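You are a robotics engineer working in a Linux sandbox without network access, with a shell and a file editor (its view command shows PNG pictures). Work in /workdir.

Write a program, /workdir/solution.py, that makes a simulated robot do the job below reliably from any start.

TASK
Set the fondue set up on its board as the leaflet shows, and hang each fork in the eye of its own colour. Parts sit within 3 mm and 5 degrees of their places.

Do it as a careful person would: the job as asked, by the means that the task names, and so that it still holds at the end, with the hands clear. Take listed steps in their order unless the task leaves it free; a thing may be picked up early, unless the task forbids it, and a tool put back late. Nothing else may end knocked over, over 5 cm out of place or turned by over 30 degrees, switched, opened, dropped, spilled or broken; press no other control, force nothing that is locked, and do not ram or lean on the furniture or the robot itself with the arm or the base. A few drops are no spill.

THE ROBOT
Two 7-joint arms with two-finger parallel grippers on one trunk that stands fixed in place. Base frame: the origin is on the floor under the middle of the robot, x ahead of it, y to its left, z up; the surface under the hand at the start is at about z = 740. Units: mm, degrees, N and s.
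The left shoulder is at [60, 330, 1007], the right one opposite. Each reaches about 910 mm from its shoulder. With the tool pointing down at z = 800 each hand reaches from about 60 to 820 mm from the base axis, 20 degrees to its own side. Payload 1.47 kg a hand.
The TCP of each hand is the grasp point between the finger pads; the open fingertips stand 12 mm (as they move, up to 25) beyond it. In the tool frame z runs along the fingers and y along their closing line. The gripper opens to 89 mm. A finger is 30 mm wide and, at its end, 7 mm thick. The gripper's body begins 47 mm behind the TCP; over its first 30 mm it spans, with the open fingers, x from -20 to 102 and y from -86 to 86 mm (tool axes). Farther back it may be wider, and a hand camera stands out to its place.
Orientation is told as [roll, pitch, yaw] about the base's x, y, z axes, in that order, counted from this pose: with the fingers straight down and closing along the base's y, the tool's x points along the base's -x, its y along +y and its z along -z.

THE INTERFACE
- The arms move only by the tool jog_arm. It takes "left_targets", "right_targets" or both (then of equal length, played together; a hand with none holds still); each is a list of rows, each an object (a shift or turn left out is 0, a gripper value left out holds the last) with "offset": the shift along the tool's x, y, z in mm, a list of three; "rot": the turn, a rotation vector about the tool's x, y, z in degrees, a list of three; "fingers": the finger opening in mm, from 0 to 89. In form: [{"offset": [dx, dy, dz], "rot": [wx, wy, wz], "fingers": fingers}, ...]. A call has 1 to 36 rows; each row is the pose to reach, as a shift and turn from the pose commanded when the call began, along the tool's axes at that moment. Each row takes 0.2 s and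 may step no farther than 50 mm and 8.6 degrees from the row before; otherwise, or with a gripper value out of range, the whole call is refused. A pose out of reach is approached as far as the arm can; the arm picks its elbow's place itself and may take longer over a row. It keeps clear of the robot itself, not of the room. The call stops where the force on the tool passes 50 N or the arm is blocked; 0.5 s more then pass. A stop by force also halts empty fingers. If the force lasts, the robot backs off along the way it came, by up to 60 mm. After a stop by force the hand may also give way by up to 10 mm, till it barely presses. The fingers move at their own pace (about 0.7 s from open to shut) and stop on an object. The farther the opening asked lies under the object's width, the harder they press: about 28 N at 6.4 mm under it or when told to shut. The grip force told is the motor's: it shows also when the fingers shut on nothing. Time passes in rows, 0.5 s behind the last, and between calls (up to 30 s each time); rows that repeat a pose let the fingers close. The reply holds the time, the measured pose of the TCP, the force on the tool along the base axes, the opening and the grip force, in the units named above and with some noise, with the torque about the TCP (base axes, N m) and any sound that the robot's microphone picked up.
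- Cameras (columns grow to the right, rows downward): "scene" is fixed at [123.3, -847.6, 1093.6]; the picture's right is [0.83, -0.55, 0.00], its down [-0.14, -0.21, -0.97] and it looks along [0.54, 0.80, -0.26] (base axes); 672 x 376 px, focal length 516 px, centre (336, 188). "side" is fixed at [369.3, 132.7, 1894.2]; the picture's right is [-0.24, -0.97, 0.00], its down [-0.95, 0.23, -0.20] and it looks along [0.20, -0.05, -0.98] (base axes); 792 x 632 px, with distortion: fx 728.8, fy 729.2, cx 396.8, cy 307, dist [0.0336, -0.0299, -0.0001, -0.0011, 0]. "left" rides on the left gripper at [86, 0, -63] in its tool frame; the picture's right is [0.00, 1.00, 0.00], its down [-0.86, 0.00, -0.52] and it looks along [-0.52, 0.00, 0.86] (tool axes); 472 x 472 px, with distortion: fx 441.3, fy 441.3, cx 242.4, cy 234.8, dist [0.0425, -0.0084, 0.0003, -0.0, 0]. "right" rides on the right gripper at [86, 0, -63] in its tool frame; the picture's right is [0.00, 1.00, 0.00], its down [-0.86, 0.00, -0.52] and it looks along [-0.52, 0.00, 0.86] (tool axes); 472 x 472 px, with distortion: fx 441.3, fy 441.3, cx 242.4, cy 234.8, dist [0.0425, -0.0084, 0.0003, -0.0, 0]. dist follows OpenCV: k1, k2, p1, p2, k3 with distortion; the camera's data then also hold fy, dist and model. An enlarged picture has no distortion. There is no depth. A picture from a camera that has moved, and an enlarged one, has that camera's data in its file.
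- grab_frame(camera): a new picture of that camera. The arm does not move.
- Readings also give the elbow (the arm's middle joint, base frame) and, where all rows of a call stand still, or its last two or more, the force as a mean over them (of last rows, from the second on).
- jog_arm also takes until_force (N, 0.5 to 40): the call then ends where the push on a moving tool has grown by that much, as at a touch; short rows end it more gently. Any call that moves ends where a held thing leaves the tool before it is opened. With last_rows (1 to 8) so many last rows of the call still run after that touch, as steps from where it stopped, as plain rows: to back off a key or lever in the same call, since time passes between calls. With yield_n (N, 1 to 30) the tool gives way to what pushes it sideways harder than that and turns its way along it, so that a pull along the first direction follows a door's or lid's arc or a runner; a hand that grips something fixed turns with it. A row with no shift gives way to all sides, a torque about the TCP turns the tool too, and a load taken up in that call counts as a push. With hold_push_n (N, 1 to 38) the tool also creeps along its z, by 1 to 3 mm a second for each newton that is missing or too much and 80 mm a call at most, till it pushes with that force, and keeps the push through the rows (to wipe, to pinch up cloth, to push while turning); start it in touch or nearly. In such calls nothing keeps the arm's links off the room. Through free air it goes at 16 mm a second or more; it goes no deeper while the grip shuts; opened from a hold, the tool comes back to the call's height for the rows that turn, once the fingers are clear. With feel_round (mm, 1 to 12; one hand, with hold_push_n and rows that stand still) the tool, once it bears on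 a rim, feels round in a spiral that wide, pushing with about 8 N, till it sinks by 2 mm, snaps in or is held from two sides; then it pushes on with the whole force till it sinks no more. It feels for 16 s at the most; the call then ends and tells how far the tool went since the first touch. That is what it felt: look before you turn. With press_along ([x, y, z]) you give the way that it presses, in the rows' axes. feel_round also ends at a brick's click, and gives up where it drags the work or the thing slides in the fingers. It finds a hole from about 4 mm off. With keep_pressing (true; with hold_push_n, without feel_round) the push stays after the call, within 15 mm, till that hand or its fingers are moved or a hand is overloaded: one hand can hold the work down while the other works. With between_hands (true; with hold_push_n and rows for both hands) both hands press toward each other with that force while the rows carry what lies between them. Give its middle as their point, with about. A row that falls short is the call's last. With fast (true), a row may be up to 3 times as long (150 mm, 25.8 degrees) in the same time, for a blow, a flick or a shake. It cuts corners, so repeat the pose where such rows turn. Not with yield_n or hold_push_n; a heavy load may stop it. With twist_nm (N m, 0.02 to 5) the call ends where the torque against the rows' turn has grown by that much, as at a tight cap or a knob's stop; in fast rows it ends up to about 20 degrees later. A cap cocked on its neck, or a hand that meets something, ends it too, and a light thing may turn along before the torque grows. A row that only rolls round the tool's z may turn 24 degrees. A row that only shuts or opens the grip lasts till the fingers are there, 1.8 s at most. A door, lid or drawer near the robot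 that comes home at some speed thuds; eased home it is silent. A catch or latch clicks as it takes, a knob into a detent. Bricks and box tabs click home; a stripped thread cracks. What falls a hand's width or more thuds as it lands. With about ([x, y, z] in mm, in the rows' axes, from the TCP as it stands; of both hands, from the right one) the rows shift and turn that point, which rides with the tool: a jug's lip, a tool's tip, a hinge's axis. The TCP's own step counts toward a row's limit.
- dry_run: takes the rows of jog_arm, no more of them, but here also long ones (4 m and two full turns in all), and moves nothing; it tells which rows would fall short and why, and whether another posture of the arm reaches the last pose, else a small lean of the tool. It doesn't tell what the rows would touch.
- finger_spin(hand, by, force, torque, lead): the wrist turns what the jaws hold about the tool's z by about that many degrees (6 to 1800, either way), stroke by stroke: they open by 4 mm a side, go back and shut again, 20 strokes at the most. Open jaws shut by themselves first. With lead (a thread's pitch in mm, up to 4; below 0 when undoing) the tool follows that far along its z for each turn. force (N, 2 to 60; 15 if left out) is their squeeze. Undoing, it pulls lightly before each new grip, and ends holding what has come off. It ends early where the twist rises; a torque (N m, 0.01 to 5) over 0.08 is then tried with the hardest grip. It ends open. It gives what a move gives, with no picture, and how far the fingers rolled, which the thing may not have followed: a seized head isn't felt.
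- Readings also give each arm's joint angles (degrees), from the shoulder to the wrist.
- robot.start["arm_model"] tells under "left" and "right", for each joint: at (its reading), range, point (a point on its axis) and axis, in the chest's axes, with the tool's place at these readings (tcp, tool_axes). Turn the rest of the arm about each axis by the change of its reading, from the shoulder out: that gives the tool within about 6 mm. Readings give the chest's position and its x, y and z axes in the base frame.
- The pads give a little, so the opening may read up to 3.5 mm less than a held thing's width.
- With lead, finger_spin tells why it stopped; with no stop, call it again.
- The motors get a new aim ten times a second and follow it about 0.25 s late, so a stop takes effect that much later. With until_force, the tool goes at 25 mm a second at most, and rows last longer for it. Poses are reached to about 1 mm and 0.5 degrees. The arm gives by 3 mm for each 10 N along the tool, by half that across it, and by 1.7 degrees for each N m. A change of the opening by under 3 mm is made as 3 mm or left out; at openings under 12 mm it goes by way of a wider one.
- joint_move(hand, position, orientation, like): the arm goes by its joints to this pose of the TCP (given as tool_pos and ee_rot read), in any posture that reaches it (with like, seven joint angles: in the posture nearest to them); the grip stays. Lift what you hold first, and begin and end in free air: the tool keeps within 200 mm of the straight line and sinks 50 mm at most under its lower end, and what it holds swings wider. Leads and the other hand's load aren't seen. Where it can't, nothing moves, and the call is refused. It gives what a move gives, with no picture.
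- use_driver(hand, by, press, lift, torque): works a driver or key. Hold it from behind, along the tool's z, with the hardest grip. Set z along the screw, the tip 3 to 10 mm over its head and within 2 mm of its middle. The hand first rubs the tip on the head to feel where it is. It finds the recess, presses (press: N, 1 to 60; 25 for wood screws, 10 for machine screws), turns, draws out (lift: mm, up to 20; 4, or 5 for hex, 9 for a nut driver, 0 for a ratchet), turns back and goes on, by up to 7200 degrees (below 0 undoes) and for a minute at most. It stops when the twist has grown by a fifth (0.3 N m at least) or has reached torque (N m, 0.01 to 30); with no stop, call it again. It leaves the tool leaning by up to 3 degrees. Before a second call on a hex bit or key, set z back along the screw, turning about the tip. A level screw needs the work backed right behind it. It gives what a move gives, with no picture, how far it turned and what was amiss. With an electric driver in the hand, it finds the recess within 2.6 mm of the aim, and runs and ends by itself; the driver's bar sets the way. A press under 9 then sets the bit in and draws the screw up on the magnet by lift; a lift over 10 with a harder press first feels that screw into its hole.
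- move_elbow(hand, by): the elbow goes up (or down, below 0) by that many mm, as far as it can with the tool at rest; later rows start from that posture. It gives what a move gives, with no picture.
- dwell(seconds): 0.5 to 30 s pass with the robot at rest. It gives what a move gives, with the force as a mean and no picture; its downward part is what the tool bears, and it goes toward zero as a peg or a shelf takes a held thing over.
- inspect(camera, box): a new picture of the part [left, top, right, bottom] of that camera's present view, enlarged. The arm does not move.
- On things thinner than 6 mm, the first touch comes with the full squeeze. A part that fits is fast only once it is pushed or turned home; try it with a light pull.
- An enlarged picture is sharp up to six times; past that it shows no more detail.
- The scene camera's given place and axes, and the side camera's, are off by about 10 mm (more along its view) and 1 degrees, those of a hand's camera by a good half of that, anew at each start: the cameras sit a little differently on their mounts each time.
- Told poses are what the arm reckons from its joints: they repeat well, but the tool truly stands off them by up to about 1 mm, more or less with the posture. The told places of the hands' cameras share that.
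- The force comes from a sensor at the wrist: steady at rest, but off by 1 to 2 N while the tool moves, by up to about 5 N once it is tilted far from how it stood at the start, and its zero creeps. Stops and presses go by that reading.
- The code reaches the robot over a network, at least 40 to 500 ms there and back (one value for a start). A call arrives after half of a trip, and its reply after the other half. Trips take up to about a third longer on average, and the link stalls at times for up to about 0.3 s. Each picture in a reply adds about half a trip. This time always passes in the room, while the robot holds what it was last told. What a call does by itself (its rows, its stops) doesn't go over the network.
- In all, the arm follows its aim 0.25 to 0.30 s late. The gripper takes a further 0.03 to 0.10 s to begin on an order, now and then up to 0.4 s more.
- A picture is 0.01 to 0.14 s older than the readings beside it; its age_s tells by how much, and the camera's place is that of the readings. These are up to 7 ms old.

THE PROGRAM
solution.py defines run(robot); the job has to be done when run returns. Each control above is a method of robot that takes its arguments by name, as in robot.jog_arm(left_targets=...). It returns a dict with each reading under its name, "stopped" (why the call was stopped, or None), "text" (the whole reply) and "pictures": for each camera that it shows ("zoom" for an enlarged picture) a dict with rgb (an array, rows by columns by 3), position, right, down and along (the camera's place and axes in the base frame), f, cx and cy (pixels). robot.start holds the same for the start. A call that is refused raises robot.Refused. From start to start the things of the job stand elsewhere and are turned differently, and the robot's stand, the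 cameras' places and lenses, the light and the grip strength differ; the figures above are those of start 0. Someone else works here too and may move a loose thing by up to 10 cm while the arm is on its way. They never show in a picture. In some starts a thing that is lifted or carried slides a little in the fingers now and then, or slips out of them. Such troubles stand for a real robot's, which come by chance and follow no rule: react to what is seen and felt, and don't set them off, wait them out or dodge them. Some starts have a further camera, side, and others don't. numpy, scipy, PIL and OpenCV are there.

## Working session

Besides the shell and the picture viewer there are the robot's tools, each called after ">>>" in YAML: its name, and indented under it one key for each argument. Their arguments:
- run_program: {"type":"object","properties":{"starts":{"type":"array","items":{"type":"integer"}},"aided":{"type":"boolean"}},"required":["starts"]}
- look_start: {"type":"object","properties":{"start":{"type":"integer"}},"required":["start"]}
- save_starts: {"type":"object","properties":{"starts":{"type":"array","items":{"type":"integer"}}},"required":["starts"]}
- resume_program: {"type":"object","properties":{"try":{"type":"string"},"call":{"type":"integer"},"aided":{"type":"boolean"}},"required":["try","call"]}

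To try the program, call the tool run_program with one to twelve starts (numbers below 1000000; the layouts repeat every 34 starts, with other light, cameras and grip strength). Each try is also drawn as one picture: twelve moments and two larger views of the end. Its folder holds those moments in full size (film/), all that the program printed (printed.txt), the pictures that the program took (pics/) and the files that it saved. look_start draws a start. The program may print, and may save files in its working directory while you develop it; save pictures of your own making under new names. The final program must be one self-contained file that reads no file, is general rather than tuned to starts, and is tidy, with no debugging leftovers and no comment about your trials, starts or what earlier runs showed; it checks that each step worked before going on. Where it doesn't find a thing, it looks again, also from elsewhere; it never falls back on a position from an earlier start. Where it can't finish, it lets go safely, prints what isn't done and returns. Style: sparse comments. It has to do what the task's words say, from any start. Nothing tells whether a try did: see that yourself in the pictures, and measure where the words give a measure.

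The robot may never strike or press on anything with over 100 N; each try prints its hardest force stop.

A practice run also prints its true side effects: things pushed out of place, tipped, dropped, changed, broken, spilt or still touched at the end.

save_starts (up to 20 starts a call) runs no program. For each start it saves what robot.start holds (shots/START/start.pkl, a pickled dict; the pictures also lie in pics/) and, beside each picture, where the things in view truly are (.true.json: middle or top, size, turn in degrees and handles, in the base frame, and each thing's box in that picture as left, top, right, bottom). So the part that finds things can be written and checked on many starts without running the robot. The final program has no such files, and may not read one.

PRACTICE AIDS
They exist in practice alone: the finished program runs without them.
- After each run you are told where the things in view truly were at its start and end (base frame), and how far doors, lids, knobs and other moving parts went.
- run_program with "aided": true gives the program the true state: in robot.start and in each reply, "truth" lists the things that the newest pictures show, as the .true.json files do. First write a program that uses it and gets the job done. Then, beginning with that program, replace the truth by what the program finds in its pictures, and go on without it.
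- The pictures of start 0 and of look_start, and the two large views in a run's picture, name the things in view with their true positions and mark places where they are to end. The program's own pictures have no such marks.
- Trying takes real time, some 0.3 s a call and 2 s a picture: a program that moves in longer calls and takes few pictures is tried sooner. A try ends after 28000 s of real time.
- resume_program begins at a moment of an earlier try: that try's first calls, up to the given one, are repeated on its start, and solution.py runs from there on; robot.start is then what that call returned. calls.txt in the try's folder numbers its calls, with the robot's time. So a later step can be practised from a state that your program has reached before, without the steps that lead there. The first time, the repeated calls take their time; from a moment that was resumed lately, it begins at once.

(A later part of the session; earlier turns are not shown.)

```bash
cd /workdir && cat src/f_job.py
```

```text
# ---------------------------------------------------------------- the job

# Where a camera stands to look over the table: x, y to the hand's own side, tilt of the tool.
STATIONS = [(480, 440, 33), (600, 430, 48), (600, 100, 48), (480, 100, 33)]
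MORE_STATIONS = [(420, 270, 28), (450, 600, 36), (600, 560, 52), (630, 270, 52), (540, 0, 36)]
UNSEEN_ROOM = [prism(shift(650), TABLE + 170, half=(500, 900))]
LOOK_BACK = 70.0
BOARD_DISTANCE = 310.0


@dataclass
class Finding:
    seen: Sighting
    looks: Shape
    board: np.ndarray
    views: list


class Room:
    """What is known of the table, and the looking that keeps it true."""

    def __init__(self, robot):
        readings = dict(robot.start)
        self.hands = left, right = Hand(robot, readings, "left"), Hand(robot, readings, "right")
        left.other, right.other = right, left
        self.parked, self.things = set(), []
        self.board = self.leaflet = None
        self.slat = None  # as it was laid out
        self.brink = 0.0  # x of the table's front edge
        self.surveyed = self.board_in_doubt = self.slat_in_doubt = False

    def pose_of(self, thing):
        return thing.pose if thing.sits is None else self.board @ thing.sits

    def fixtures(self):
        board, behind = self.board, self.leaflet @ shift(250)
        return [prism(board @ shift(-100), TABLE + BOARD_TOP, half=(155, 85)), prism(board, TABLE + EYE_TOP, 47),
                prism(behind, TABLE + 265, half=(250, 210), lean=LEAFLET_LEAN),
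                *[prism(board @ shift(*at), TABLE + 38, 11) for at in SOCKETS]]

    def obstacles(self, but=None):
        if self.leaflet is None:
            return UNSEEN_ROOM
        obstacles = self.fixtures() + ([] if self.surveyed else [prism(shift(650), TABLE + 90, half=(500, 900))])
        for thing in self.things:
            obstacles += thing.holder
            if thing is not but and self.pose_of(thing) is not None:
                bears = thing.sits is not None and thing.kind.radius > 10
                obstacles += thing.kind.prisms(self.pose_of(thing), 10 if bears else 0)
        return obstacles

    def placed(self, board):
        return [(thing.kind.shape, board @ thing.sits) for thing in self.things if thing.sits is not None]

    def scene(self):
        """The edges of the board and of all that is in place on it."""
        scene = BOARD_EDGES
        for shape, pose in self.placed(np.eye(4)):
            scene = scene.joined(shape, pose)
        return scene

    def go(self, plan, load=np.zeros((0, 4))):
        if plan is None:
            raise OutOfReach("no arm gets there")
        if not plan.hand.other.busy:
            self.park(plan.hand.other)
        self.parked.discard(plan.hand)
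        plan.hand.travel(plan.posture, self.obstacles(), load, self.brink)

    def park(self, hand):
        if hand not in self.parked:
            pose = shift(330, hand.side * 560, 1080) @ pointing(hand.side * 20, 10)
            plan = choose([(0, hand, None, [pose, pose])], [1], 89, self.obstacles())
            if plan is None:
                raise Setback(f"the {hand.name} hand has no place to wait")
            hand.travel(plan.posture, self.obstacles())
            self.parked.add(hand)

    def view_from(self, options):
        """A picture from the best of the options (cost, hand, pose) that an arm gets to."""
        options = [(cost, hand, pose, [shift(z=40) @ pose, pose]) for cost, hand, pose in options]
        for _ in range(3):
            plan = choose(options, [1], 89, grown(self.obstacles(), 15, 15))
            if plan is None:
                break
            with suppress(OutOfReach):
                self.go(plan)
                if plan.hand.opening < 80:
                    plan.hand.fingers(89)
                plan.hand.move(plan.choice)
                return plan.hand.look()
            options = [option for option in options
                       if option[1] is not plan.hand or apart(option[2], plan.choice)[1] > 20]
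        raise OutOfReach("no camera gets there")

    def viewpoints(self, target, distance, hands, bearing, tilt):
        return [(0.12 * abs(swing - bearing) + 0.35 * abs(lean - tilt) + 30 * (1 - near) + 4 * (hand in self.parked),
                 hand, viewpoint(target, pointing(hand.bearing(frame(target)) + swing, lean), near * distance))
                for hand in hands or self.hands for swing in range(-75, 76, 15)
                for lean in (10, 22, 33, 45, 58) for near in (1, 0.85)]

    def view_of(self, target, distance, hands=None, bearing=0, tilt=33):
        return self.view_from(self.viewpoints(target, distance, hands, bearing, tilt))

    def station_views(self, stations):
        for hand in sorted(self.hands, key=lambda hand: hand in self.parked):
            for x, y, tilt in stations:
                poses = [shift(x - back, hand.side * y, 1180) @ pointing(0, tilt) @ frame(-CAMERA[:3, 3])
                         for back in (0, 30, 60)]
                with suppress(OutOfReach):
                    yield self.view_from([(8 * i, hand, pose) for i, pose in enumerate(poses)])

    def views_round(self, hints):
        for distance, hint in itertools.product((300, 420), hints):
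            with suppress(OutOfReach):
                yield self.view_of((*hint[:2, 3], TABLE + 20), distance)

    def survey(self):
        views = list(self.station_views(STATIONS))
        for hand in self.hands:
            hand.balance = np.median([white_balance(view) for view in views if view.hand is hand], 0)
        self.find_board(views)
        self.find_leaflet(views)
        for hand in sorted(self.hands, key=lambda hand: hand in self.parked):
            self.calibrate(hand)
            hand.mount = hand.mount @ squint([view for view in views if view.hand is hand], BOARD_DISTANCE)
        self.find_leaflet(views)
        self.brink = table_edge(views)
        self.things = fondue_set(self.board)
        self.identify(views)
        if any(thing.pose is None for thing in self.things):
            self.identify(views + list(self.station_views(MORE_STATIONS)))
        legs = [thing for thing in self.things if thing.looks is LEG_IN_BLOCK]
        for leg, pose in zip(legs, sorted((leg.pose for leg in legs), key=lambda pose: offset(pose, self.board))):
            self.note(leg, pose, leg.looks, views)
        self.surveyed = True

    def find_board(self, views):
        """Searches the views, and then from elsewhere, for the board with all that is in place on it."""
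        looks = replace(self.scene(), paint=BOARD.paint)
        further = ([view] for view in self.station_views(MORE_STATIONS[::-1] + STATIONS))
        for batch in itertools.chain([views], further):
            sightings = [seen for view in batch for seen in search(view, looks, shift(z=TABLE), 2)]
            best = max(sightings, key=lambda seen: seen.quality, default=None)
            if best and best.quality > 0.55:
                self.board = best.pose
                return
        raise Setback("the board is not to be seen")

    def board_view(self, hands=None, bearing=0, tilt=33):
        return self.view_of(apply(self.board, [(-85, 0, 80)])[0], BOARD_DISTANCE, hands, bearing, tilt)

    def refind_board(self, thing):
        """The thing may be lying in its place, so what it would hide there does not count."""
        view, others = self.board_view(), [(thing.kind.shape, self.board @ thing.place)]
        if self.track_board(view, 12, others).edges < 0.5:
            self.find_board([view])
        views = [self.board_view(bearing=bearing) for bearing in (-45, 45)]
        others = [(thing.kind.shape, self.board @ thing.place)]
        board = self.follow_board(views[-1], 12, others)
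        self.board = refine(views, BOARD, board, level(BOARD, 3, 1), board @ shift(-100), others + self.placed(board))
        self.board_in_doubt = False

    def find_leaflet(self, views):
        behind = shift(self.board[0, 3] + 180, self.board[1, 3], TABLE)
        stages = [((160, 330, 24), (10, 15, 4)), ((12, 20, 4), (2, 4, 1))]
        self.leaflet = best_painted(views, LEAFLET, behind, stages)[0]

    def calibrate(self, hand):
        """Finds how the camera sits on this hand, from several views of the board."""
        for _ in range(4):
            views, poses = [], []
            for bearing, tilt in ((0, 33), (60, 33), (0, 58), (-60, 33), (0, 10)):
                view = self.board_view([hand], bearing, tilt)
                seen = track(view, BOARD, self.board, level(BOARD, 22, 4, 12), (10, 10, 10, 1, 1, 3))
                if seen.edges < 0.5:
                    self.find_board([view])
                    break
                views.append(view)
                poses.append(seen.pose)
            else:
                board, correction, misfit = calibrate(views, BOARD, poses, self.board)
                if misfit < 1.3:
                    self.board, hand.mount = board, hand.mount @ correction
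                    return
        raise Setback(f"the {hand.name} camera's views of the board disagree")

    def track_board(self, view, span, others):
        spread = level(BOARD, span / 2, span / 8)
        return track(view, self.scene(), self.board, level(BOARD, span, span / 4), spread, view.middle, others, 120)

    def follow_board(self, view, span, others):
        seen = self.track_board(view, span, others)
        if seen.edges < 0.36:
            self.board_in_doubt = True
            raise Setback("the board has been moved")
        return seen.pose

    def measure_board(self, view, others):
        """Where a picture shows the board. In the end only its own edges count, as the parts on it have play."""
        board = self.follow_board(view, 6, others)
        if offset(board @ inverse(self.board) @ view.middle, view.middle) > 3.5:
            self.board, self.board_in_doubt = board, True
        return refine([view], BOARD, board, level(BOARD, 1, 0.4), view.middle, others + self.placed(board))

    def weighed(self, board, kind):
        """Between what was known of the board and what is seen now; a wide part hides much of it."""
        return between(self.board, board, [0.4 if kind.radius > 60 else 0.8])[0]

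    def taken(self):
        return self.fixtures() + [prism for thing in self.things if self.pose_of(thing) is not None
                                  for prism in thing.kind.prisms(self.pose_of(thing))]

    def oriented(self, views, kind, pose, margin=0.0):
        """The pose; or, of a lying rod, the pose end for end if the pictures show it so."""
        if not (kind.rod and lies(pose)):
            return pose
        pivot, ways = shift(z=kind.centre), []
        for swing in (0, 180):
            poses = np.array([pose @ pivot @ turn("x", swing + angle) @ inverse(pivot) for angle in range(-3, 4)])
            scores = sum(view.edge_score(poses, *view.facing(kind.rod.tail, poses[3], 2), 1.5) for view in views)
            overhangs = kind.axis(poses[3], 2)[:, 0].min() < self.brink - 30
            ways.append((scores.max() - 0.5 * overhangs, poses[scores.argmax()]))
        return ways[1][1] if ways[1][0] > ways[0][0] + margin else pose

    def identify(self, views):
        """Gives each thing that is not yet in sight the best free sighting of its kind, as it is laid out."""
        missing, found = [thing for thing in self.things if thing.pose is None], []
        for kind, view in itertools.product(dict.fromkeys(thing.kind for thing in missing), views):
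            rest, looks = kind.rests[0]
            for seen in search(view, looks, rest, 5 if kind.shape is LEG else 2, self.taken()):
                pose = self.oriented(views, kind, seen.pose)
                found.append((0.6 * agreement(views, looks, pose).quality + 0.4 * seen.quality, kind, pose, looks))
        for score, kind, pose, looks in sorted(found, key=lambda entry: -entry[0]):
            thing = next((thing for thing in missing if thing.kind is kind and thing.pose is None), None)
            if thing and score > 0.6 and room_gaps(pose[None, :3, 3] + (0, 0, 5), 0, self.taken())[0] > 3:
                self.note(thing, pose, looks, views)

    def note(self, thing, pose, looks, views):
        """Records where a loose thing is, and what it rests on."""
        thing.pose, thing.looks = pose, looks
        if looks is LEG_IN_BLOCK:
            thing.holder = [prism(pose, TABLE + 25, 28)]
        elif thing.kind.hangs and not self.surveyed:
            thing.holder = [rod(*apply(pose, ends), radius, TABLE + top) for ends, radius, top in RACK_PARTS]
        elif thing.kind.shape is RING and (thing.holder or not self.surveyed):
            with suppress(Setback):
                slat = self.find_slat(views, pose, 91)
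                thing.holder = [prism(slat, TABLE + 12, half=(60, 19))]
                self.slat = slat if self.slat is None else self.slat

    def find_slat(self, views, near, span):
        stages = [((span, span, 90), (7, 7, 9)), ((6, 6, 8), (2, 2, 2))]
        slat, score = best_painted(views, SLAT, shift(*near[:2, 3], TABLE), stages, self.brink + 15)
        if score < 0.72:
            raise Setback("the slat is not to be seen")
        return slat

    def rests(self, thing):
        return thing.kind.rests + [(shift(z=TABLE + thing.place[2, 3]), thing.kind.shape.bare)]

    def find(self, thing, hints):
        """Looks for a thing until there is no doubt; if doubt remains, the likeliest finding is taken."""
        best, trust = None, 0.0
        for finding in filter(None, self.findings(thing, hints)):
            seated = thing.kind.rod is not None and thing.fits(finding.seen.pose, finding.board)
            let_downs = sum(offset(finding.seen.pose, pose) < 15 for pose in thing.blanks)
            merit = (finding.seen.edges + 0.1 * seated) * 0.85 ** max(let_downs - 1, 0)
            if merit > trust:
                best, trust = finding, merit
            if trust > thing.kind.sure:
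                break
        if best is None:
            raise DeadEnd("it is not to be seen")
        if not thing.settle(best.seen.pose, best.board):
            self.note(thing, best.seen.pose, best.looks, best.views)

    def findings(self, thing, hints):
        """Examines the thing's place, what may be it round the hints, and then what may be it all over the table."""
        kind, place, tried = thing.kind, self.board @ thing.place, []
        if any(offset(hint, place) < 110 for hint in hints):
            with suppress(OutOfReach):
                yield self.examine(thing, [(turned_like(place, hints[-1], kind.period), kind.shape.bare)])
        for view in itertools.chain(self.views_round(hints), self.station_views(STATIONS + MORE_STATIONS)):
            guesses = self.guesses(thing, view)
            for middle in [kind.middle(pose) for pose, _ in guesses[:4]]:
                if all(length(middle - other) > 30 for other in tried):
                    tried.append(middle)
                    here = [guess for guess in guesses if length(kind.middle(guess[0]) - middle) <= 30]
< truncated lines 292-572 >
...en moved")
        tool = thing.pose @ grip.pose
        hand.move(tool @ shift(z=-42))
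        if hand.feel(tool, 5, 4) and apart(hand.pose, tool)[0] > 6:
            raise Setback(f"the fingers met something {apart(hand.pose, tool)[0]:.0f} mm short of it")
        hand.fingers(0)
        if grip.rough:
            hand.width = hand.gap
        if not hand.holds:
            raise Setback(f"the fingers closed to {hand.gap:.0f} mm")
        held = inverse(hand.pose) @ thing.pose
        return shift(y=inverse(grip.pose)[1, 3] - held[1, 3]) @ held

    def carry(self, hand, kind, held, way):
        """The ring goes in short stretches: once it tips between the pads, it would sweep the table."""
        for stretch in np.split(way, (1, 2, 4, 6) if kind.shape is RING else ()):
            hand.move(*stretch @ inverse(held), pace=25)
            if not hand.holds:
                raise Setback("it has slipped")
            if kind.shape is RING and trails(hand.look(), kind, held):
                self.withdraw(hand)
                raise Setback("it has tipped between the pads")

    def measure_held(self, view, kind, held):
        """Where the held thing is; it may have slid between the pads."""
        shape, pads = kind.shape.bare, view.tool @ shift(z=16)
        span, spread = (2, 1.5, 2, 0, 0, 0), np.array([1, 1, 1, 0.4, 1.2, 0.4])
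        if kind.period:  # pinched at its rim, it droops and swings
            span, spread = (0, 0, 2, 4, 0, 6), np.array([0.5, 1, 1, 2.5, 1.2, 3])
        firm = track(view, shape, view.tool @ held, span, spread, pads, lever=50).pose
        spread = np.maximum(spread, (3, 0, 3, 0, 3, 0))
        slid = track(view, shape, firm, (13, 0, 13, 0, 14, 0), spread, pads, lever=50).pose
        merit, doubt = partial(view.evidence, shape, par=0.1), 0.07 * len(view.outline(shape, firm)[0])
        if kind.rod:
            slid = swung(view, kind, slid, merit)
        behind = [(Backdrop(view.facing(self.scene(), self.board, 2)[0]), self.board)]
        return slid if merit(slid, behind) > merit(firm, behind) + doubt else firm

    def measure_fork(self, view, kind, held, board):
        """The handle's end shows where a held fork is, but only an enlarged picture of the rest how it leans."""
        pads, spread = view.tool @ shift(z=16), (3, 1, 3, 0.4, 1, 0.4)
        squared = held @ turn("z", yaw_of(inverse(held)))  # two flats of the handle lie on the pads
        pose = track(view, FORK_END, view.tool @ squared, (13, 0, 13, 0, 0, 0), spread, pads).pose
        ends = view.project(kind.axis(pose, 2))
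        half = np.ptp(ends, axis=0).max() / 2 + 52
        middle = np.clip(ends.mean(0) - (0, 8), half, view.size - half)
        close = view.hand.look(np.r_[middle - half, middle + half].astype(int).tolist())
        pose = track(close, FORK_END, pose, (1, 0.5, 1, 0, 0, 0), spread, pads).pose
        ray = unit(kind.axis(pose, 2)[1] - close.camera[:3, 3])
        merit = partial(close.evidence, FORK_BODY, others=[(EYE_RIMS, board)], step=0.35, par=0.1)
        fits = [swung(close, kind, shift(*depth * ray) @ pose, merit) for depth in range(-9, 10, 3)]
        pose = max(fits, key=lambda fit: close.evidence(kind.shape, fit, [(EYE_RIMS, board)]) + merit(fit))
        needed = np.clip(0.3 * len(close.outline(FORK_BODY, pose)[0]), 10, 28)
        if merit(pose, others=()) < needed or judge(close, FORK_END, pose).edges < 0.45:
            raise Setback("it cannot be made out between the pads")
        return close, pose

    def sight(self, hand, thing, held, board=None):
        """Measures the held thing, in the tool's frame, and the board with one look."""
        kind, view = thing.kind, hand.look()
        if kind.hangs:
            close, pose = self.measure_fork(view, kind, held, self.board if board is None else board)
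        else:
            close, pose = view, self.measure_held(view, kind, held)
        seen = inverse(view.tool) @ pose
        others = [(kind.shape, pose)]
        if board is None:
            return seen, self.measure_board(view, others)
        span, spread = level(BOARD, 2 * kind.hangs, 0), level(BOARD, 0.5, 0.1)
        return seen, track(close, BOARD_EDGES, board, span, spread, close.middle, others + self.placed(board)).pose

    def witness(self, hand, thing, held):
        """Measures the held pot against the board with the other hand's camera, which sees more of it."""
        kind, pose, arm = thing.kind, hand.pose @ held, [(Balls(hand.balls()), np.eye(4))]
        others, marks = arm + [(self.scene(), self.board)], [apply(pose, points) for _, points in POT.bare.paint]
        options = [(cost + sum(40 * hidden(points, tool @ CAMERA, others).mean() for points in marks), other, tool)
                   for cost, other, tool in self.viewpoints(kind.middle(pose), 330, [hand.other], 0, 58)]
        thing.pose = pose
        try:
            view = self.view_from(options)
        finally:
            self.park(hand.other)
            thing.pose = None
        looks = POT_BODY if hidden(marks[-1], view.camera, others).mean() > 0.7 else POT.bare
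        seen = judge(view, looks, locate([view], looks, pose, kind.centre, 0, others), others)
        if seen.edges < 0.65 or seen.share < 0.4:
            raise OutOfReach("the other hand has no view of it")
        if looks is POT_BODY:  # the handle is hidden, but the pads still have the same spot of the rim
            before, now = (apply(inverse(each) @ hand.pose, [(0, 0, 16)])[0] for each in (pose, seen.pose))
            seen.pose = seen.pose @ turn("z", np.degrees(np.arctan2(now[1], now[0]) - np.arctan2(before[1], before[0])))
        board = self.measure_board(view, arm + [(looks, seen.pose)])
        return inverse(hand.pose) @ self.board @ inverse(board) @ seen.pose, self.board

    def lower(self, hand, kind, tool):
        """Goes down until the thing bears, and past a catch; gives how far above the tool's pose it ends."""
        for force in (kind.weight + 3, kind.weight + 8):
            stages = [(kind.engage - 25, 1.5), (8, 5)] * (kind.engage > 40) + [(-5 - force, 1.5)]
            if not any(hand.feel(shift(z=height) @ tool, force, pace)
                       for height, pace in stages if tool[2, 3] + height < hand.aim[2, 3]):
                self.board_in_doubt = True
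                raise Setback("nothing bears it in its place")
            if not hand.holds:
                raise Setback("it slipped out")
            high = hand.pose[2, 3] - tool[2, 3]
            if not 2.2 < high < min(kind.engage + 1, 100):
                break
        return high

    def deliver(self, hand, thing, held):
        """Brings the held thing from above its place into it; gives its pose."""
        kind = thing.kind
        snug = min(max(kind.engage / 2, kind.engage - 7), 15)
        held, board = self.sight(hand, thing, held)
        for attempt in range(3):
            for again in (True, False):
                goal = turned_like(self.weighed(board, kind) @ thing.place, hand.pose @ held, kind.period)
                hand.move(shift(z=kind.engage + 10) @ goal @ inverse(held), pace=25)
                if again:
                    held, board = self.sight(hand, thing, held, board)
                    hand.aim = hand.pose
                if again and kind.shape is POT:
                    with suppress(OutOfReach):
                        held, board = self.witness(hand, thing, held)
            miss = goal @ shift(*spot(120 * attempt, min(attempt, 1)))
            if self.lower(hand, kind, miss @ inverse(held)) <= snug:
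                return goal
            hand.move(at_height(hand.aim, (goal @ inverse(held))[2, 3] + kind.engage + 10), pace=15)
        self.board_in_doubt = True
        raise Setback("it does not go in")

    def let_go(self, hand, thing, pose):
        hand.fingers(hand.width + 10)
        hand.move(*self.leave_keys(thing, pose, hand.aim)[1:])

    def transfer(self, thing):
        """One try at bringing a loose thing into its place, or to a spot from which that can be done."""
        kind, direct = thing.kind, self.plan_direct(thing)
        detour = self.plan_stopover(thing) if direct is None or len(thing.misses) % 4 == 3 else None
        if not (direct or detour) and lies(thing.pose):
            detour = self.plan_rescue(thing)
        plan = detour or direct
        if plan is None:
            raise DeadEnd("no hand can take it to its place")
        hand, (grip, way, end), planned = plan.hand, plan.choice, thing.pose
        thing.misses.append((hand, planned @ grip.pose))
        thing.blanks.append(planned)
        held = self.pick(plan, thing)
        thing.blanks.clear()
        origin, thing.pose, lifted = thing.pose, None, None
        way = np.array([origin @ inverse(planned) @ way[0], *way[1:]])
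        try:
            self.carry(hand, kind, held, way)
            if detour:
                self.set_down(hand, thing, end, held)
                thing.misses.clear()
                return self.find(thing, [end])
            if lies(origin):
                lifted = Plan(hand, None, hand.posture)
                self.go(self.plan_stand(hand, thing, grip), kind.balls(held))
            goal = self.deliver(hand, thing, held)
        except Setback:
            self.slat_in_doubt = self.slat is not None
            hand.call("dwell", seconds=1)
            if hand.holds:
                self.take_back(hand, thing, held, way, lifted)
                self.set_down(hand, thing, origin, held)
            elif hand.pinches:
                self.find_room(hand, thing, held)
            raise
        self.let_go(hand, thing, goal)
        thing.placings += 1
        if kind.shape is POT or not self.verify(hand.look(), thing, goal):
            self.find(thing, [goal])

    def take_back(self, hand, thing, held, way, lifted):
        """Retraces the way of the held thing; lifted is where a rod was before it was stood up."""
        pose, clear = hand.aim @ held, self.board @ thing.place @ shift(z=thing.kind.engage + 30)
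        if offset(pose, clear) < 20 and pose[2, 3] < clear[2, 3]:
            hand.move(at_height(pose, clear[2, 3]) @ inverse(held), pace=25)
        if lifted:
            self.go(lifted, thing.kind.balls(held))
        nearest = length((way - hand.aim @ held)[:, :3, 3]).argmin()
        hand.move(*way[nearest::-1] @ inverse(held), pace=25)

    def find_room(self, hand, thing, held):
        """Takes a thing that has swung between the pads over a free spot. A ring on edge is leaned right side up."""
        lean = turn("x", -50 * np.sign(held[1, 3]) * (thing.kind.shape is RING))
        tools = [(0.5 * i, goal @ shift(z=30) @ pointing(bearing, 0) @ lean @ shift(z=-thing.kind.sweep))
                 for i, goal in enumerate(self.free_spots(thing, 0, hand.pose)) for bearing in range(-180, 180, 30)]
        options = [(cost, hand, shift(z=90) @ tool, [shift(z=90) @ tool, shift(z=-25) @ tool]) for cost, tool in tools]
        plan = choose(options, [3], hand.gap + 11, self.obstacles())
        self.go(plan, np.array([(0, 0, thing.kind.sweep, thing.kind.sweep)]))
        hand.move(plan.choice, pace=25)

    def set_down(self, hand, thing, pose, held):
        tool = pose @ inverse(held)
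        hand.move(shift(z=35) @ tool, pace=25)
        hand.feel(shift(z=-14 - thing.kind.weight) @ tool, thing.kind.weight + 3)
        self.let_go(hand, thing, pose)

    def withdraw(self, hand):
        """Puts down whatever the fingers are shut on, and rises into free air."""
        if hand.busy:
            if hand.pinches:
                hand.feel(at_height(hand.aim, TABLE + 25), 6, 5)
            hand.fingers(hand.gap + 11)
        for back in (0, 50):
            with suppress(Setback):
                pose = hand.aim @ shift(z=-back)
                return hand.move(pose, at_height(pose, max(pose[2, 3], TABLE + 250)), pace=25)

    def fit(self, thing):
        """Brings the thing into its place, with several tries; gives what is amiss, or None."""
        hints, trouble, patience = [], None, 16
        while patience > 0:
            patience -= 1
            try:
                if self.board_in_doubt:
                    self.refind_board(thing)
                if self.pose_of(thing) is None:
                    self.find(thing, hints)
                if thing.sits is None:
                    hints, trouble = [thing.pose], "it sits badly"
                    self.transfer(thing)
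                if thing.sits is not None:
                    return None
            except Setback as setback:
                trouble, thing.pose = setback, None
                patience -= 3 * isinstance(setback, DeadEnd)
                for hand in set(self.hands) - self.parked:
                    hints = [hand.pose] + hints[-1:]
                    self.withdraw(hand)
        return trouble

    def put_slat_back(self):
        """A part that slips may knock the ring's slat aside; tells whether it ends where it was laid out."""
        grips = [Grip(0.35 * tilt, pinch(bearing, tilt, 2, 11, 38), 38, 56) for bearing in (0, 180) for tilt in (0, 20)]
        slat = Thing("slat", Kind(SLAT, 63, (0, 12), 12, 0, grips, []), inverse(self.board) @ self.slat, looks=SLAT)
        next(thing for thing in self.things if thing.kind.shape is RING).holder = []
        for distance in (340, 440) * 4:
            try:
                slat.pose = self.find_slat([self.view_of(self.slat[:3, 3], distance)], self.slat, 182)
                if offset(slat.pose, self.slat) < 35 and abs(wrap(yaw_of(slat.pose) - yaw_of(self.slat), 180)) < 20:
                    return True
                plan = self.plan_carry(slat, self.slat, 180, grips)
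                if plan:
                    held, (_, way, end) = self.pick(plan, slat), plan.choice
                    self.carry(plan.hand, slat.kind, held, way)
                    self.set_down(plan.hand, slat, end, held)
            except Setback:
                for hand in set(self.hands) - self.parked:
                    self.withdraw(hand)
        return False

    def work(self):
        self.survey()
        for thing in self.things:
            trouble = self.fit(thing)
            if trouble:
                print(f"The {thing.name} is not in place: {trouble}")
                if not thing.kind.hangs:
                    break
        if self.slat_in_doubt and not self.put_slat_back():
            print("The ring's slat could not be put back.")


def run(robot):
    job = Job(robot)
    try:
        job.work()
    except Setback as setback:
        print("Stopped:", setback)
    for hand in sorted(job.hands, key=lambda hand: hand in job.parked):
        with suppress(Setback):
            job.park(hand)
    undone = [thing.name for thing in job.things if thing.sits is None] if job.things else ["everything"]
    print("Not done: " + ", ".join(undone) if undone else "The fondue set is up.")
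```

View /workdir/dev/m.png

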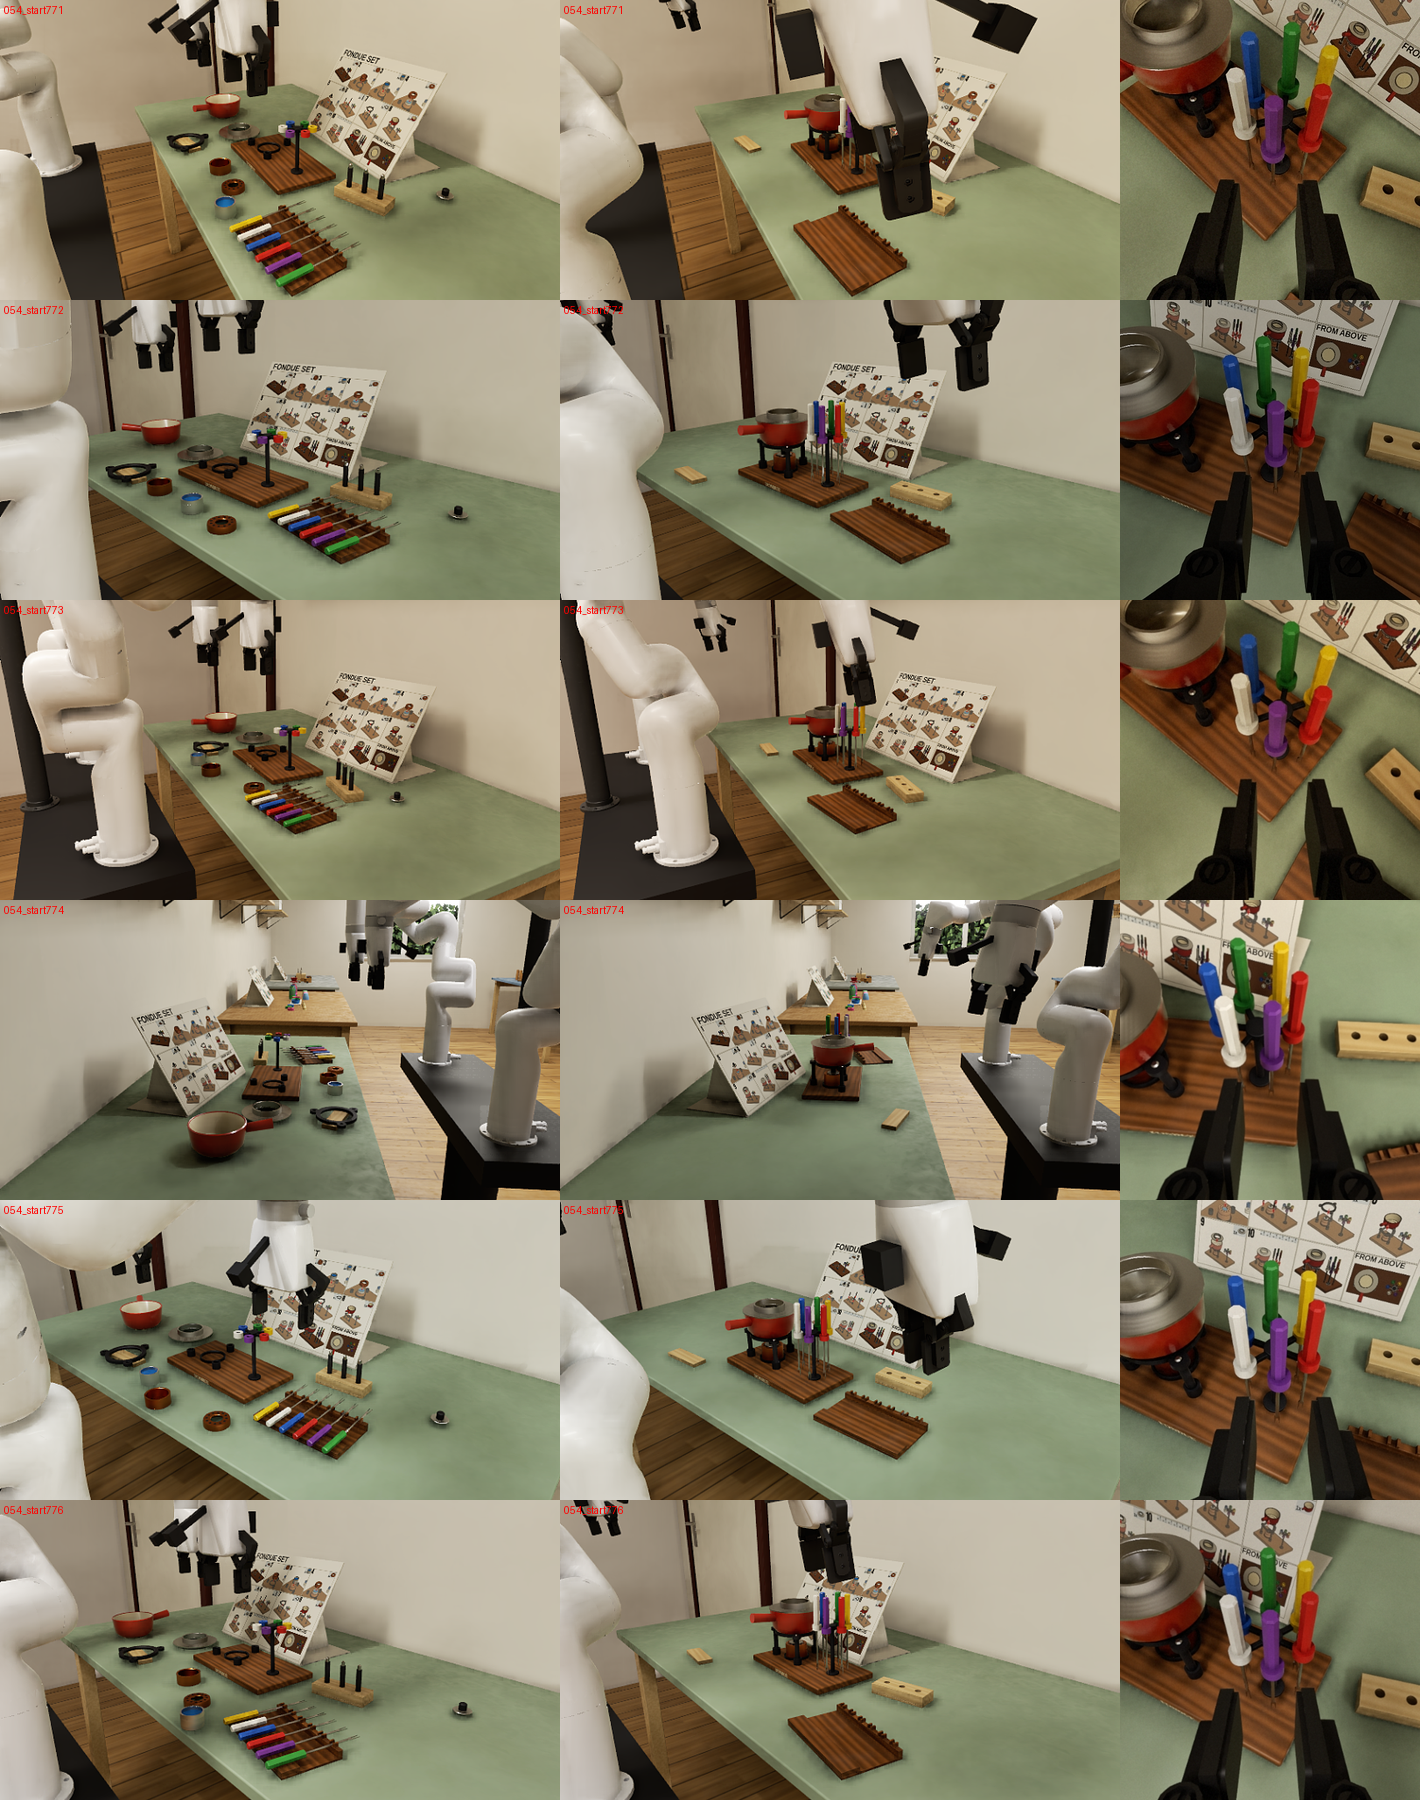

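```bash
cd /workdir && cat dev/ends.py; echo ------; cat dev/span.py; echo -----; cat dev/mis.py; echo; ls runs/054_start777; cat runs/054_start777/printed.txt; tail -40 runs/054_start777/calls.txt | cut -c1-220
```

```text
# first and last film frame of each run, and the last close hand picture of the forks -> dev/m.png ; lists mishap calls
import sys,glob
from PIL import Image, ImageDraw
runs=sorted(sum([glob.glob(a) for a in sys.argv[1:]],[]))
M=Image.new('RGB',(1420,300*len(runs)))
for i,r in enumerate(runs):
    f=sorted(glob.glob(r+'/film/*.png'))
    for j,n in enumerate((f[0],f[-1])):
        im=Image.open(n).convert('RGB').crop((0,30,640,373)).resize((560,300),Image.LANCZOS); ImageDraw.Draw(im).text((4,4),r[-12:],fill='red'); M.paste(im,(560*j,300*i))
    p=sorted(glob.glob(r+'/pics/*.png')); z=max(k for k,n in enumerate(p) if 'zoom' in n)
    M.paste(Image.open(p[z+1]).resize((300,300),Image.LANCZOS),(1120,300*i))
    print(r,'dwell at',[l.split()[1] for l in open(r+'/calls.txt') if 'dwell' in l])
M.save('/workdir/dev/m.png')
------
# pictures of a run between two times -> dev/m.png
import sys,glob
from PIL import Image, ImageDraw
r,t0,t1=sys.argv[1],float(sys.argv[2]),float(sys.argv[3])
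S=int(sys.argv[4]) if len(sys.argv)>4 else 230
L=[l.split() for l in open(r+'/calls.txt')]
P=[p for p in sorted(glob.glob(r+'/pics/*.png'),key=lambda p:int(p.split('/')[-1].split('_')[0])) if not p.split('/')[-1].startswith('000')]
G=[i for i,l in enumerate(L) if l[3] in('grab_frame','inspect')]
G=G[-len(P):]
sel=[(P[j],L[g][0]+': '+L[g][1]+' s') for j,g in enumerate(G) if t0<=float(L[g][1])<=t1]
C=1400//S
M=Image.new('RGB',(C*S,S*((len(sel)+C-1)//C)))
for i,(p,t) in enumerate(sel):
    im=Image.open(p).convert('RGB').resize((S,S),Image.LANCZOS); ImageDraw.Draw(im).text((4,4),t+' '+p.split('/')[-1],fill='yellow'); M.paste(im,(S*(i%C),S*(i//C)))
M.save('/workdir/dev/m.png'); print(len(sel))
-----
# for each dwell (mishap in a carry): the two pictures before and the two after -> dev/m.png
import sys,glob
from PIL import Image, ImageDraw
rows=[]
for r in sorted(sum([glob.glob(a) for a in sys.argv[1:]],[])):
    L=[l.split() for l in open(r+'/calls.txt')]
    P=[p for p in sorted(glob.glob(r+'/pics/*.png'),key=lambda p:int(p.split('/')[-1].split('_')[0])) if not p.split('/')[-1].startswith('000')]
    G=[i for i,l in enumerate(L) if l[3] in('grab_frame','inspect')]
    assert len(G)==len(P),(len(G),len(P))
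    for i,l in enumerate(L):
        if l[3]=='dwell':
            k=sum(g<i for g in G)
            print(r[-3:],' '.join(x[1]+':'+x[3][:4] for x in L[G[k-1]:G[k]+1]))
            rows.append([(P[j],r[-3:]+' '+L[G[j]][1]+' s') for j in (k-2,k-1,k,k+1,k+2) if j<len(P)])
M=Image.new('RGB',(1400,280*max(1,len(rows))))
for i,row in enumerate(rows):
    for j,(p,t) in enumerate(row):
        im=Image.open(p).convert('RGB').resize((280,280),Image.LANCZOS); ImageDraw.Draw(im).text((4,4),t,fill='red'); M.paste(im,(280*j,280*i))
M.save('/workdir/dev/m.png')

calls.txt
film
film.png
pics
printed.txt
solution.py
The ring's slat could not be put back.
The fondue set is up.
450 817.1 s joint_move
451 819.5 s joint_move
452 819.6 s grab_frame
453 819.9 s inspect
454 823.5 s jog_arm
455 823.6 s grab_frame
456 823.9 s inspect
457 826.3 s jog_arm
458 832.2 s jog_arm
459 836.6 s jog_arm
460 839.1 s jog_arm
461 840.2 s jog_arm
462 842.0 s jog_arm
463 842.2 s grab_frame
464 845.3 s joint_move
465 846.8 s jog_arm
466 848.3 s jog_arm
467 848.4 s grab_frame
468 850.7 s joint_move
469 852.2 s jog_arm
470 852.3 s grab_frame
471 854.5 s joint_move
472 856.0 s jog_arm
473 856.1 s grab_frame
474 858.3 s joint_move
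475 859.8 s jog_arm
476 859.9 s grab_frame
477 862.1 s joint_move
478 863.6 s jog_arm
479 863.7 s grab_frame
480 865.9 s joint_move
481 867.3 s jog_arm
482 867.5 s grab_frame
483 869.6 s joint_move
484 871.1 s jog_arm
485 871.3 s grab_frame
486 873.5 s joint_move
487 874.9 s jog_arm
488 875.0 s grab_frame
489 878.2 s joint_move
```

```bash
cd /workdir && python dev/ends.py 'runs/054_start77[7-9]' 'runs/054_start78*' && cp dev/m.png dev/m_ends2.png && python dev/span.py runs/054_start777 845 882 340 && cp dev/m.png dev/m_777.png && python dev/mis.py 'runs/054*' && cp dev/m.png dev/m_mis.png
```

```text
runs/054_start777 dwell at ['681.0']
runs/054_start778 dwell at ['172.9']
runs/054_start779 dwell at ['806.2', '888.0']
runs/054_start780 dwell at []
runs/054_start781 dwell at []
runs/054_start782 dwell at []
8
771 367.3:grab 368.9:jog_ 372.2:jog_ 373.6:jog_ 375.2:jog_ 376.9:dwel 378.1:jog_ 380.8:jog_ 382.8:join 384.3:jog_ 385.9:jog_ 386.1:grab
772 316.6:grab 318.3:jog_ 321.7:jog_ 323.1:jog_ 325.6:jog_ 327.4:dwel 328.6:jog_ 331.8:jog_ 334.3:join 335.9:jog_ 337.5:jog_ 337.9:grab
773 890.8:grab 892.5:jog_ 895.9:jog_ 897.2:jog_ 898.6:jog_ 900.4:dwel 901.5:jog_ 904.5:jog_ 908.0:join 910.0:jog_ 911.6:jog_ 911.8:grab
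776 202.9:grab 204.5:jog_ 207.8:jog_ 209.8:jog_ 211.4:jog_ 213.2:dwel 214.3:jog_ 217.2:jog_ 219.4:join 221.0:jog_ 222.5:jog_ 222.8:grab
776 591.2:grab 592.7:jog_ 596.1:jog_ 597.9:jog_ 600.7:jog_ 602.5:dwel 603.6:jog_ 605.9:jog_ 607.5:join 609.0:jog_ 610.6:jog_ 610.9:grab
776 675.5:grab 677.1:jog_ 680.5:jog_ 681.6:jog_ 683.6:jog_ 685.3:dwel 686.5:jog_ 689.1:jog_ 691.8:join 693.4:jog_ 695.0:jog_ 695.2:grab
777 670.6:grab 672.1:jog_ 675.4:jog_ 676.5:jog_ 679.4:jog_ 681.0:dwel 682.0:jog_ 683.7:jog_ 686.5:join 688.0:jog_ 689.5:jog_ 689.6:grab
778 163.3:grab 164.7:jog_ 167.9:jog_ 169.5:jog_ 171.3:jog_ 172.9:dwel 174.0:jog_ 177.1:jog_ 179.1:join 180.8:jog_ 182.2:jog_ 182.4:grab
779 796.9:insp 799.2:jog_ 804.6:jog_ 806.2:dwel 807.3:jog_ 808.8:jog_ 812.7:join 814.2:jog_ 815.7:jog_ 815.8:grab
779 878.5:grab 880.1:jog_ 883.4:jog_ 884.7:jog_ 886.4:jog_ 888.0:dwel 889.1:jog_ 891.8:jog_ 894.1:join 896.4:join 897.9:jog_ 899.4:jog_ 899.5:grab
```

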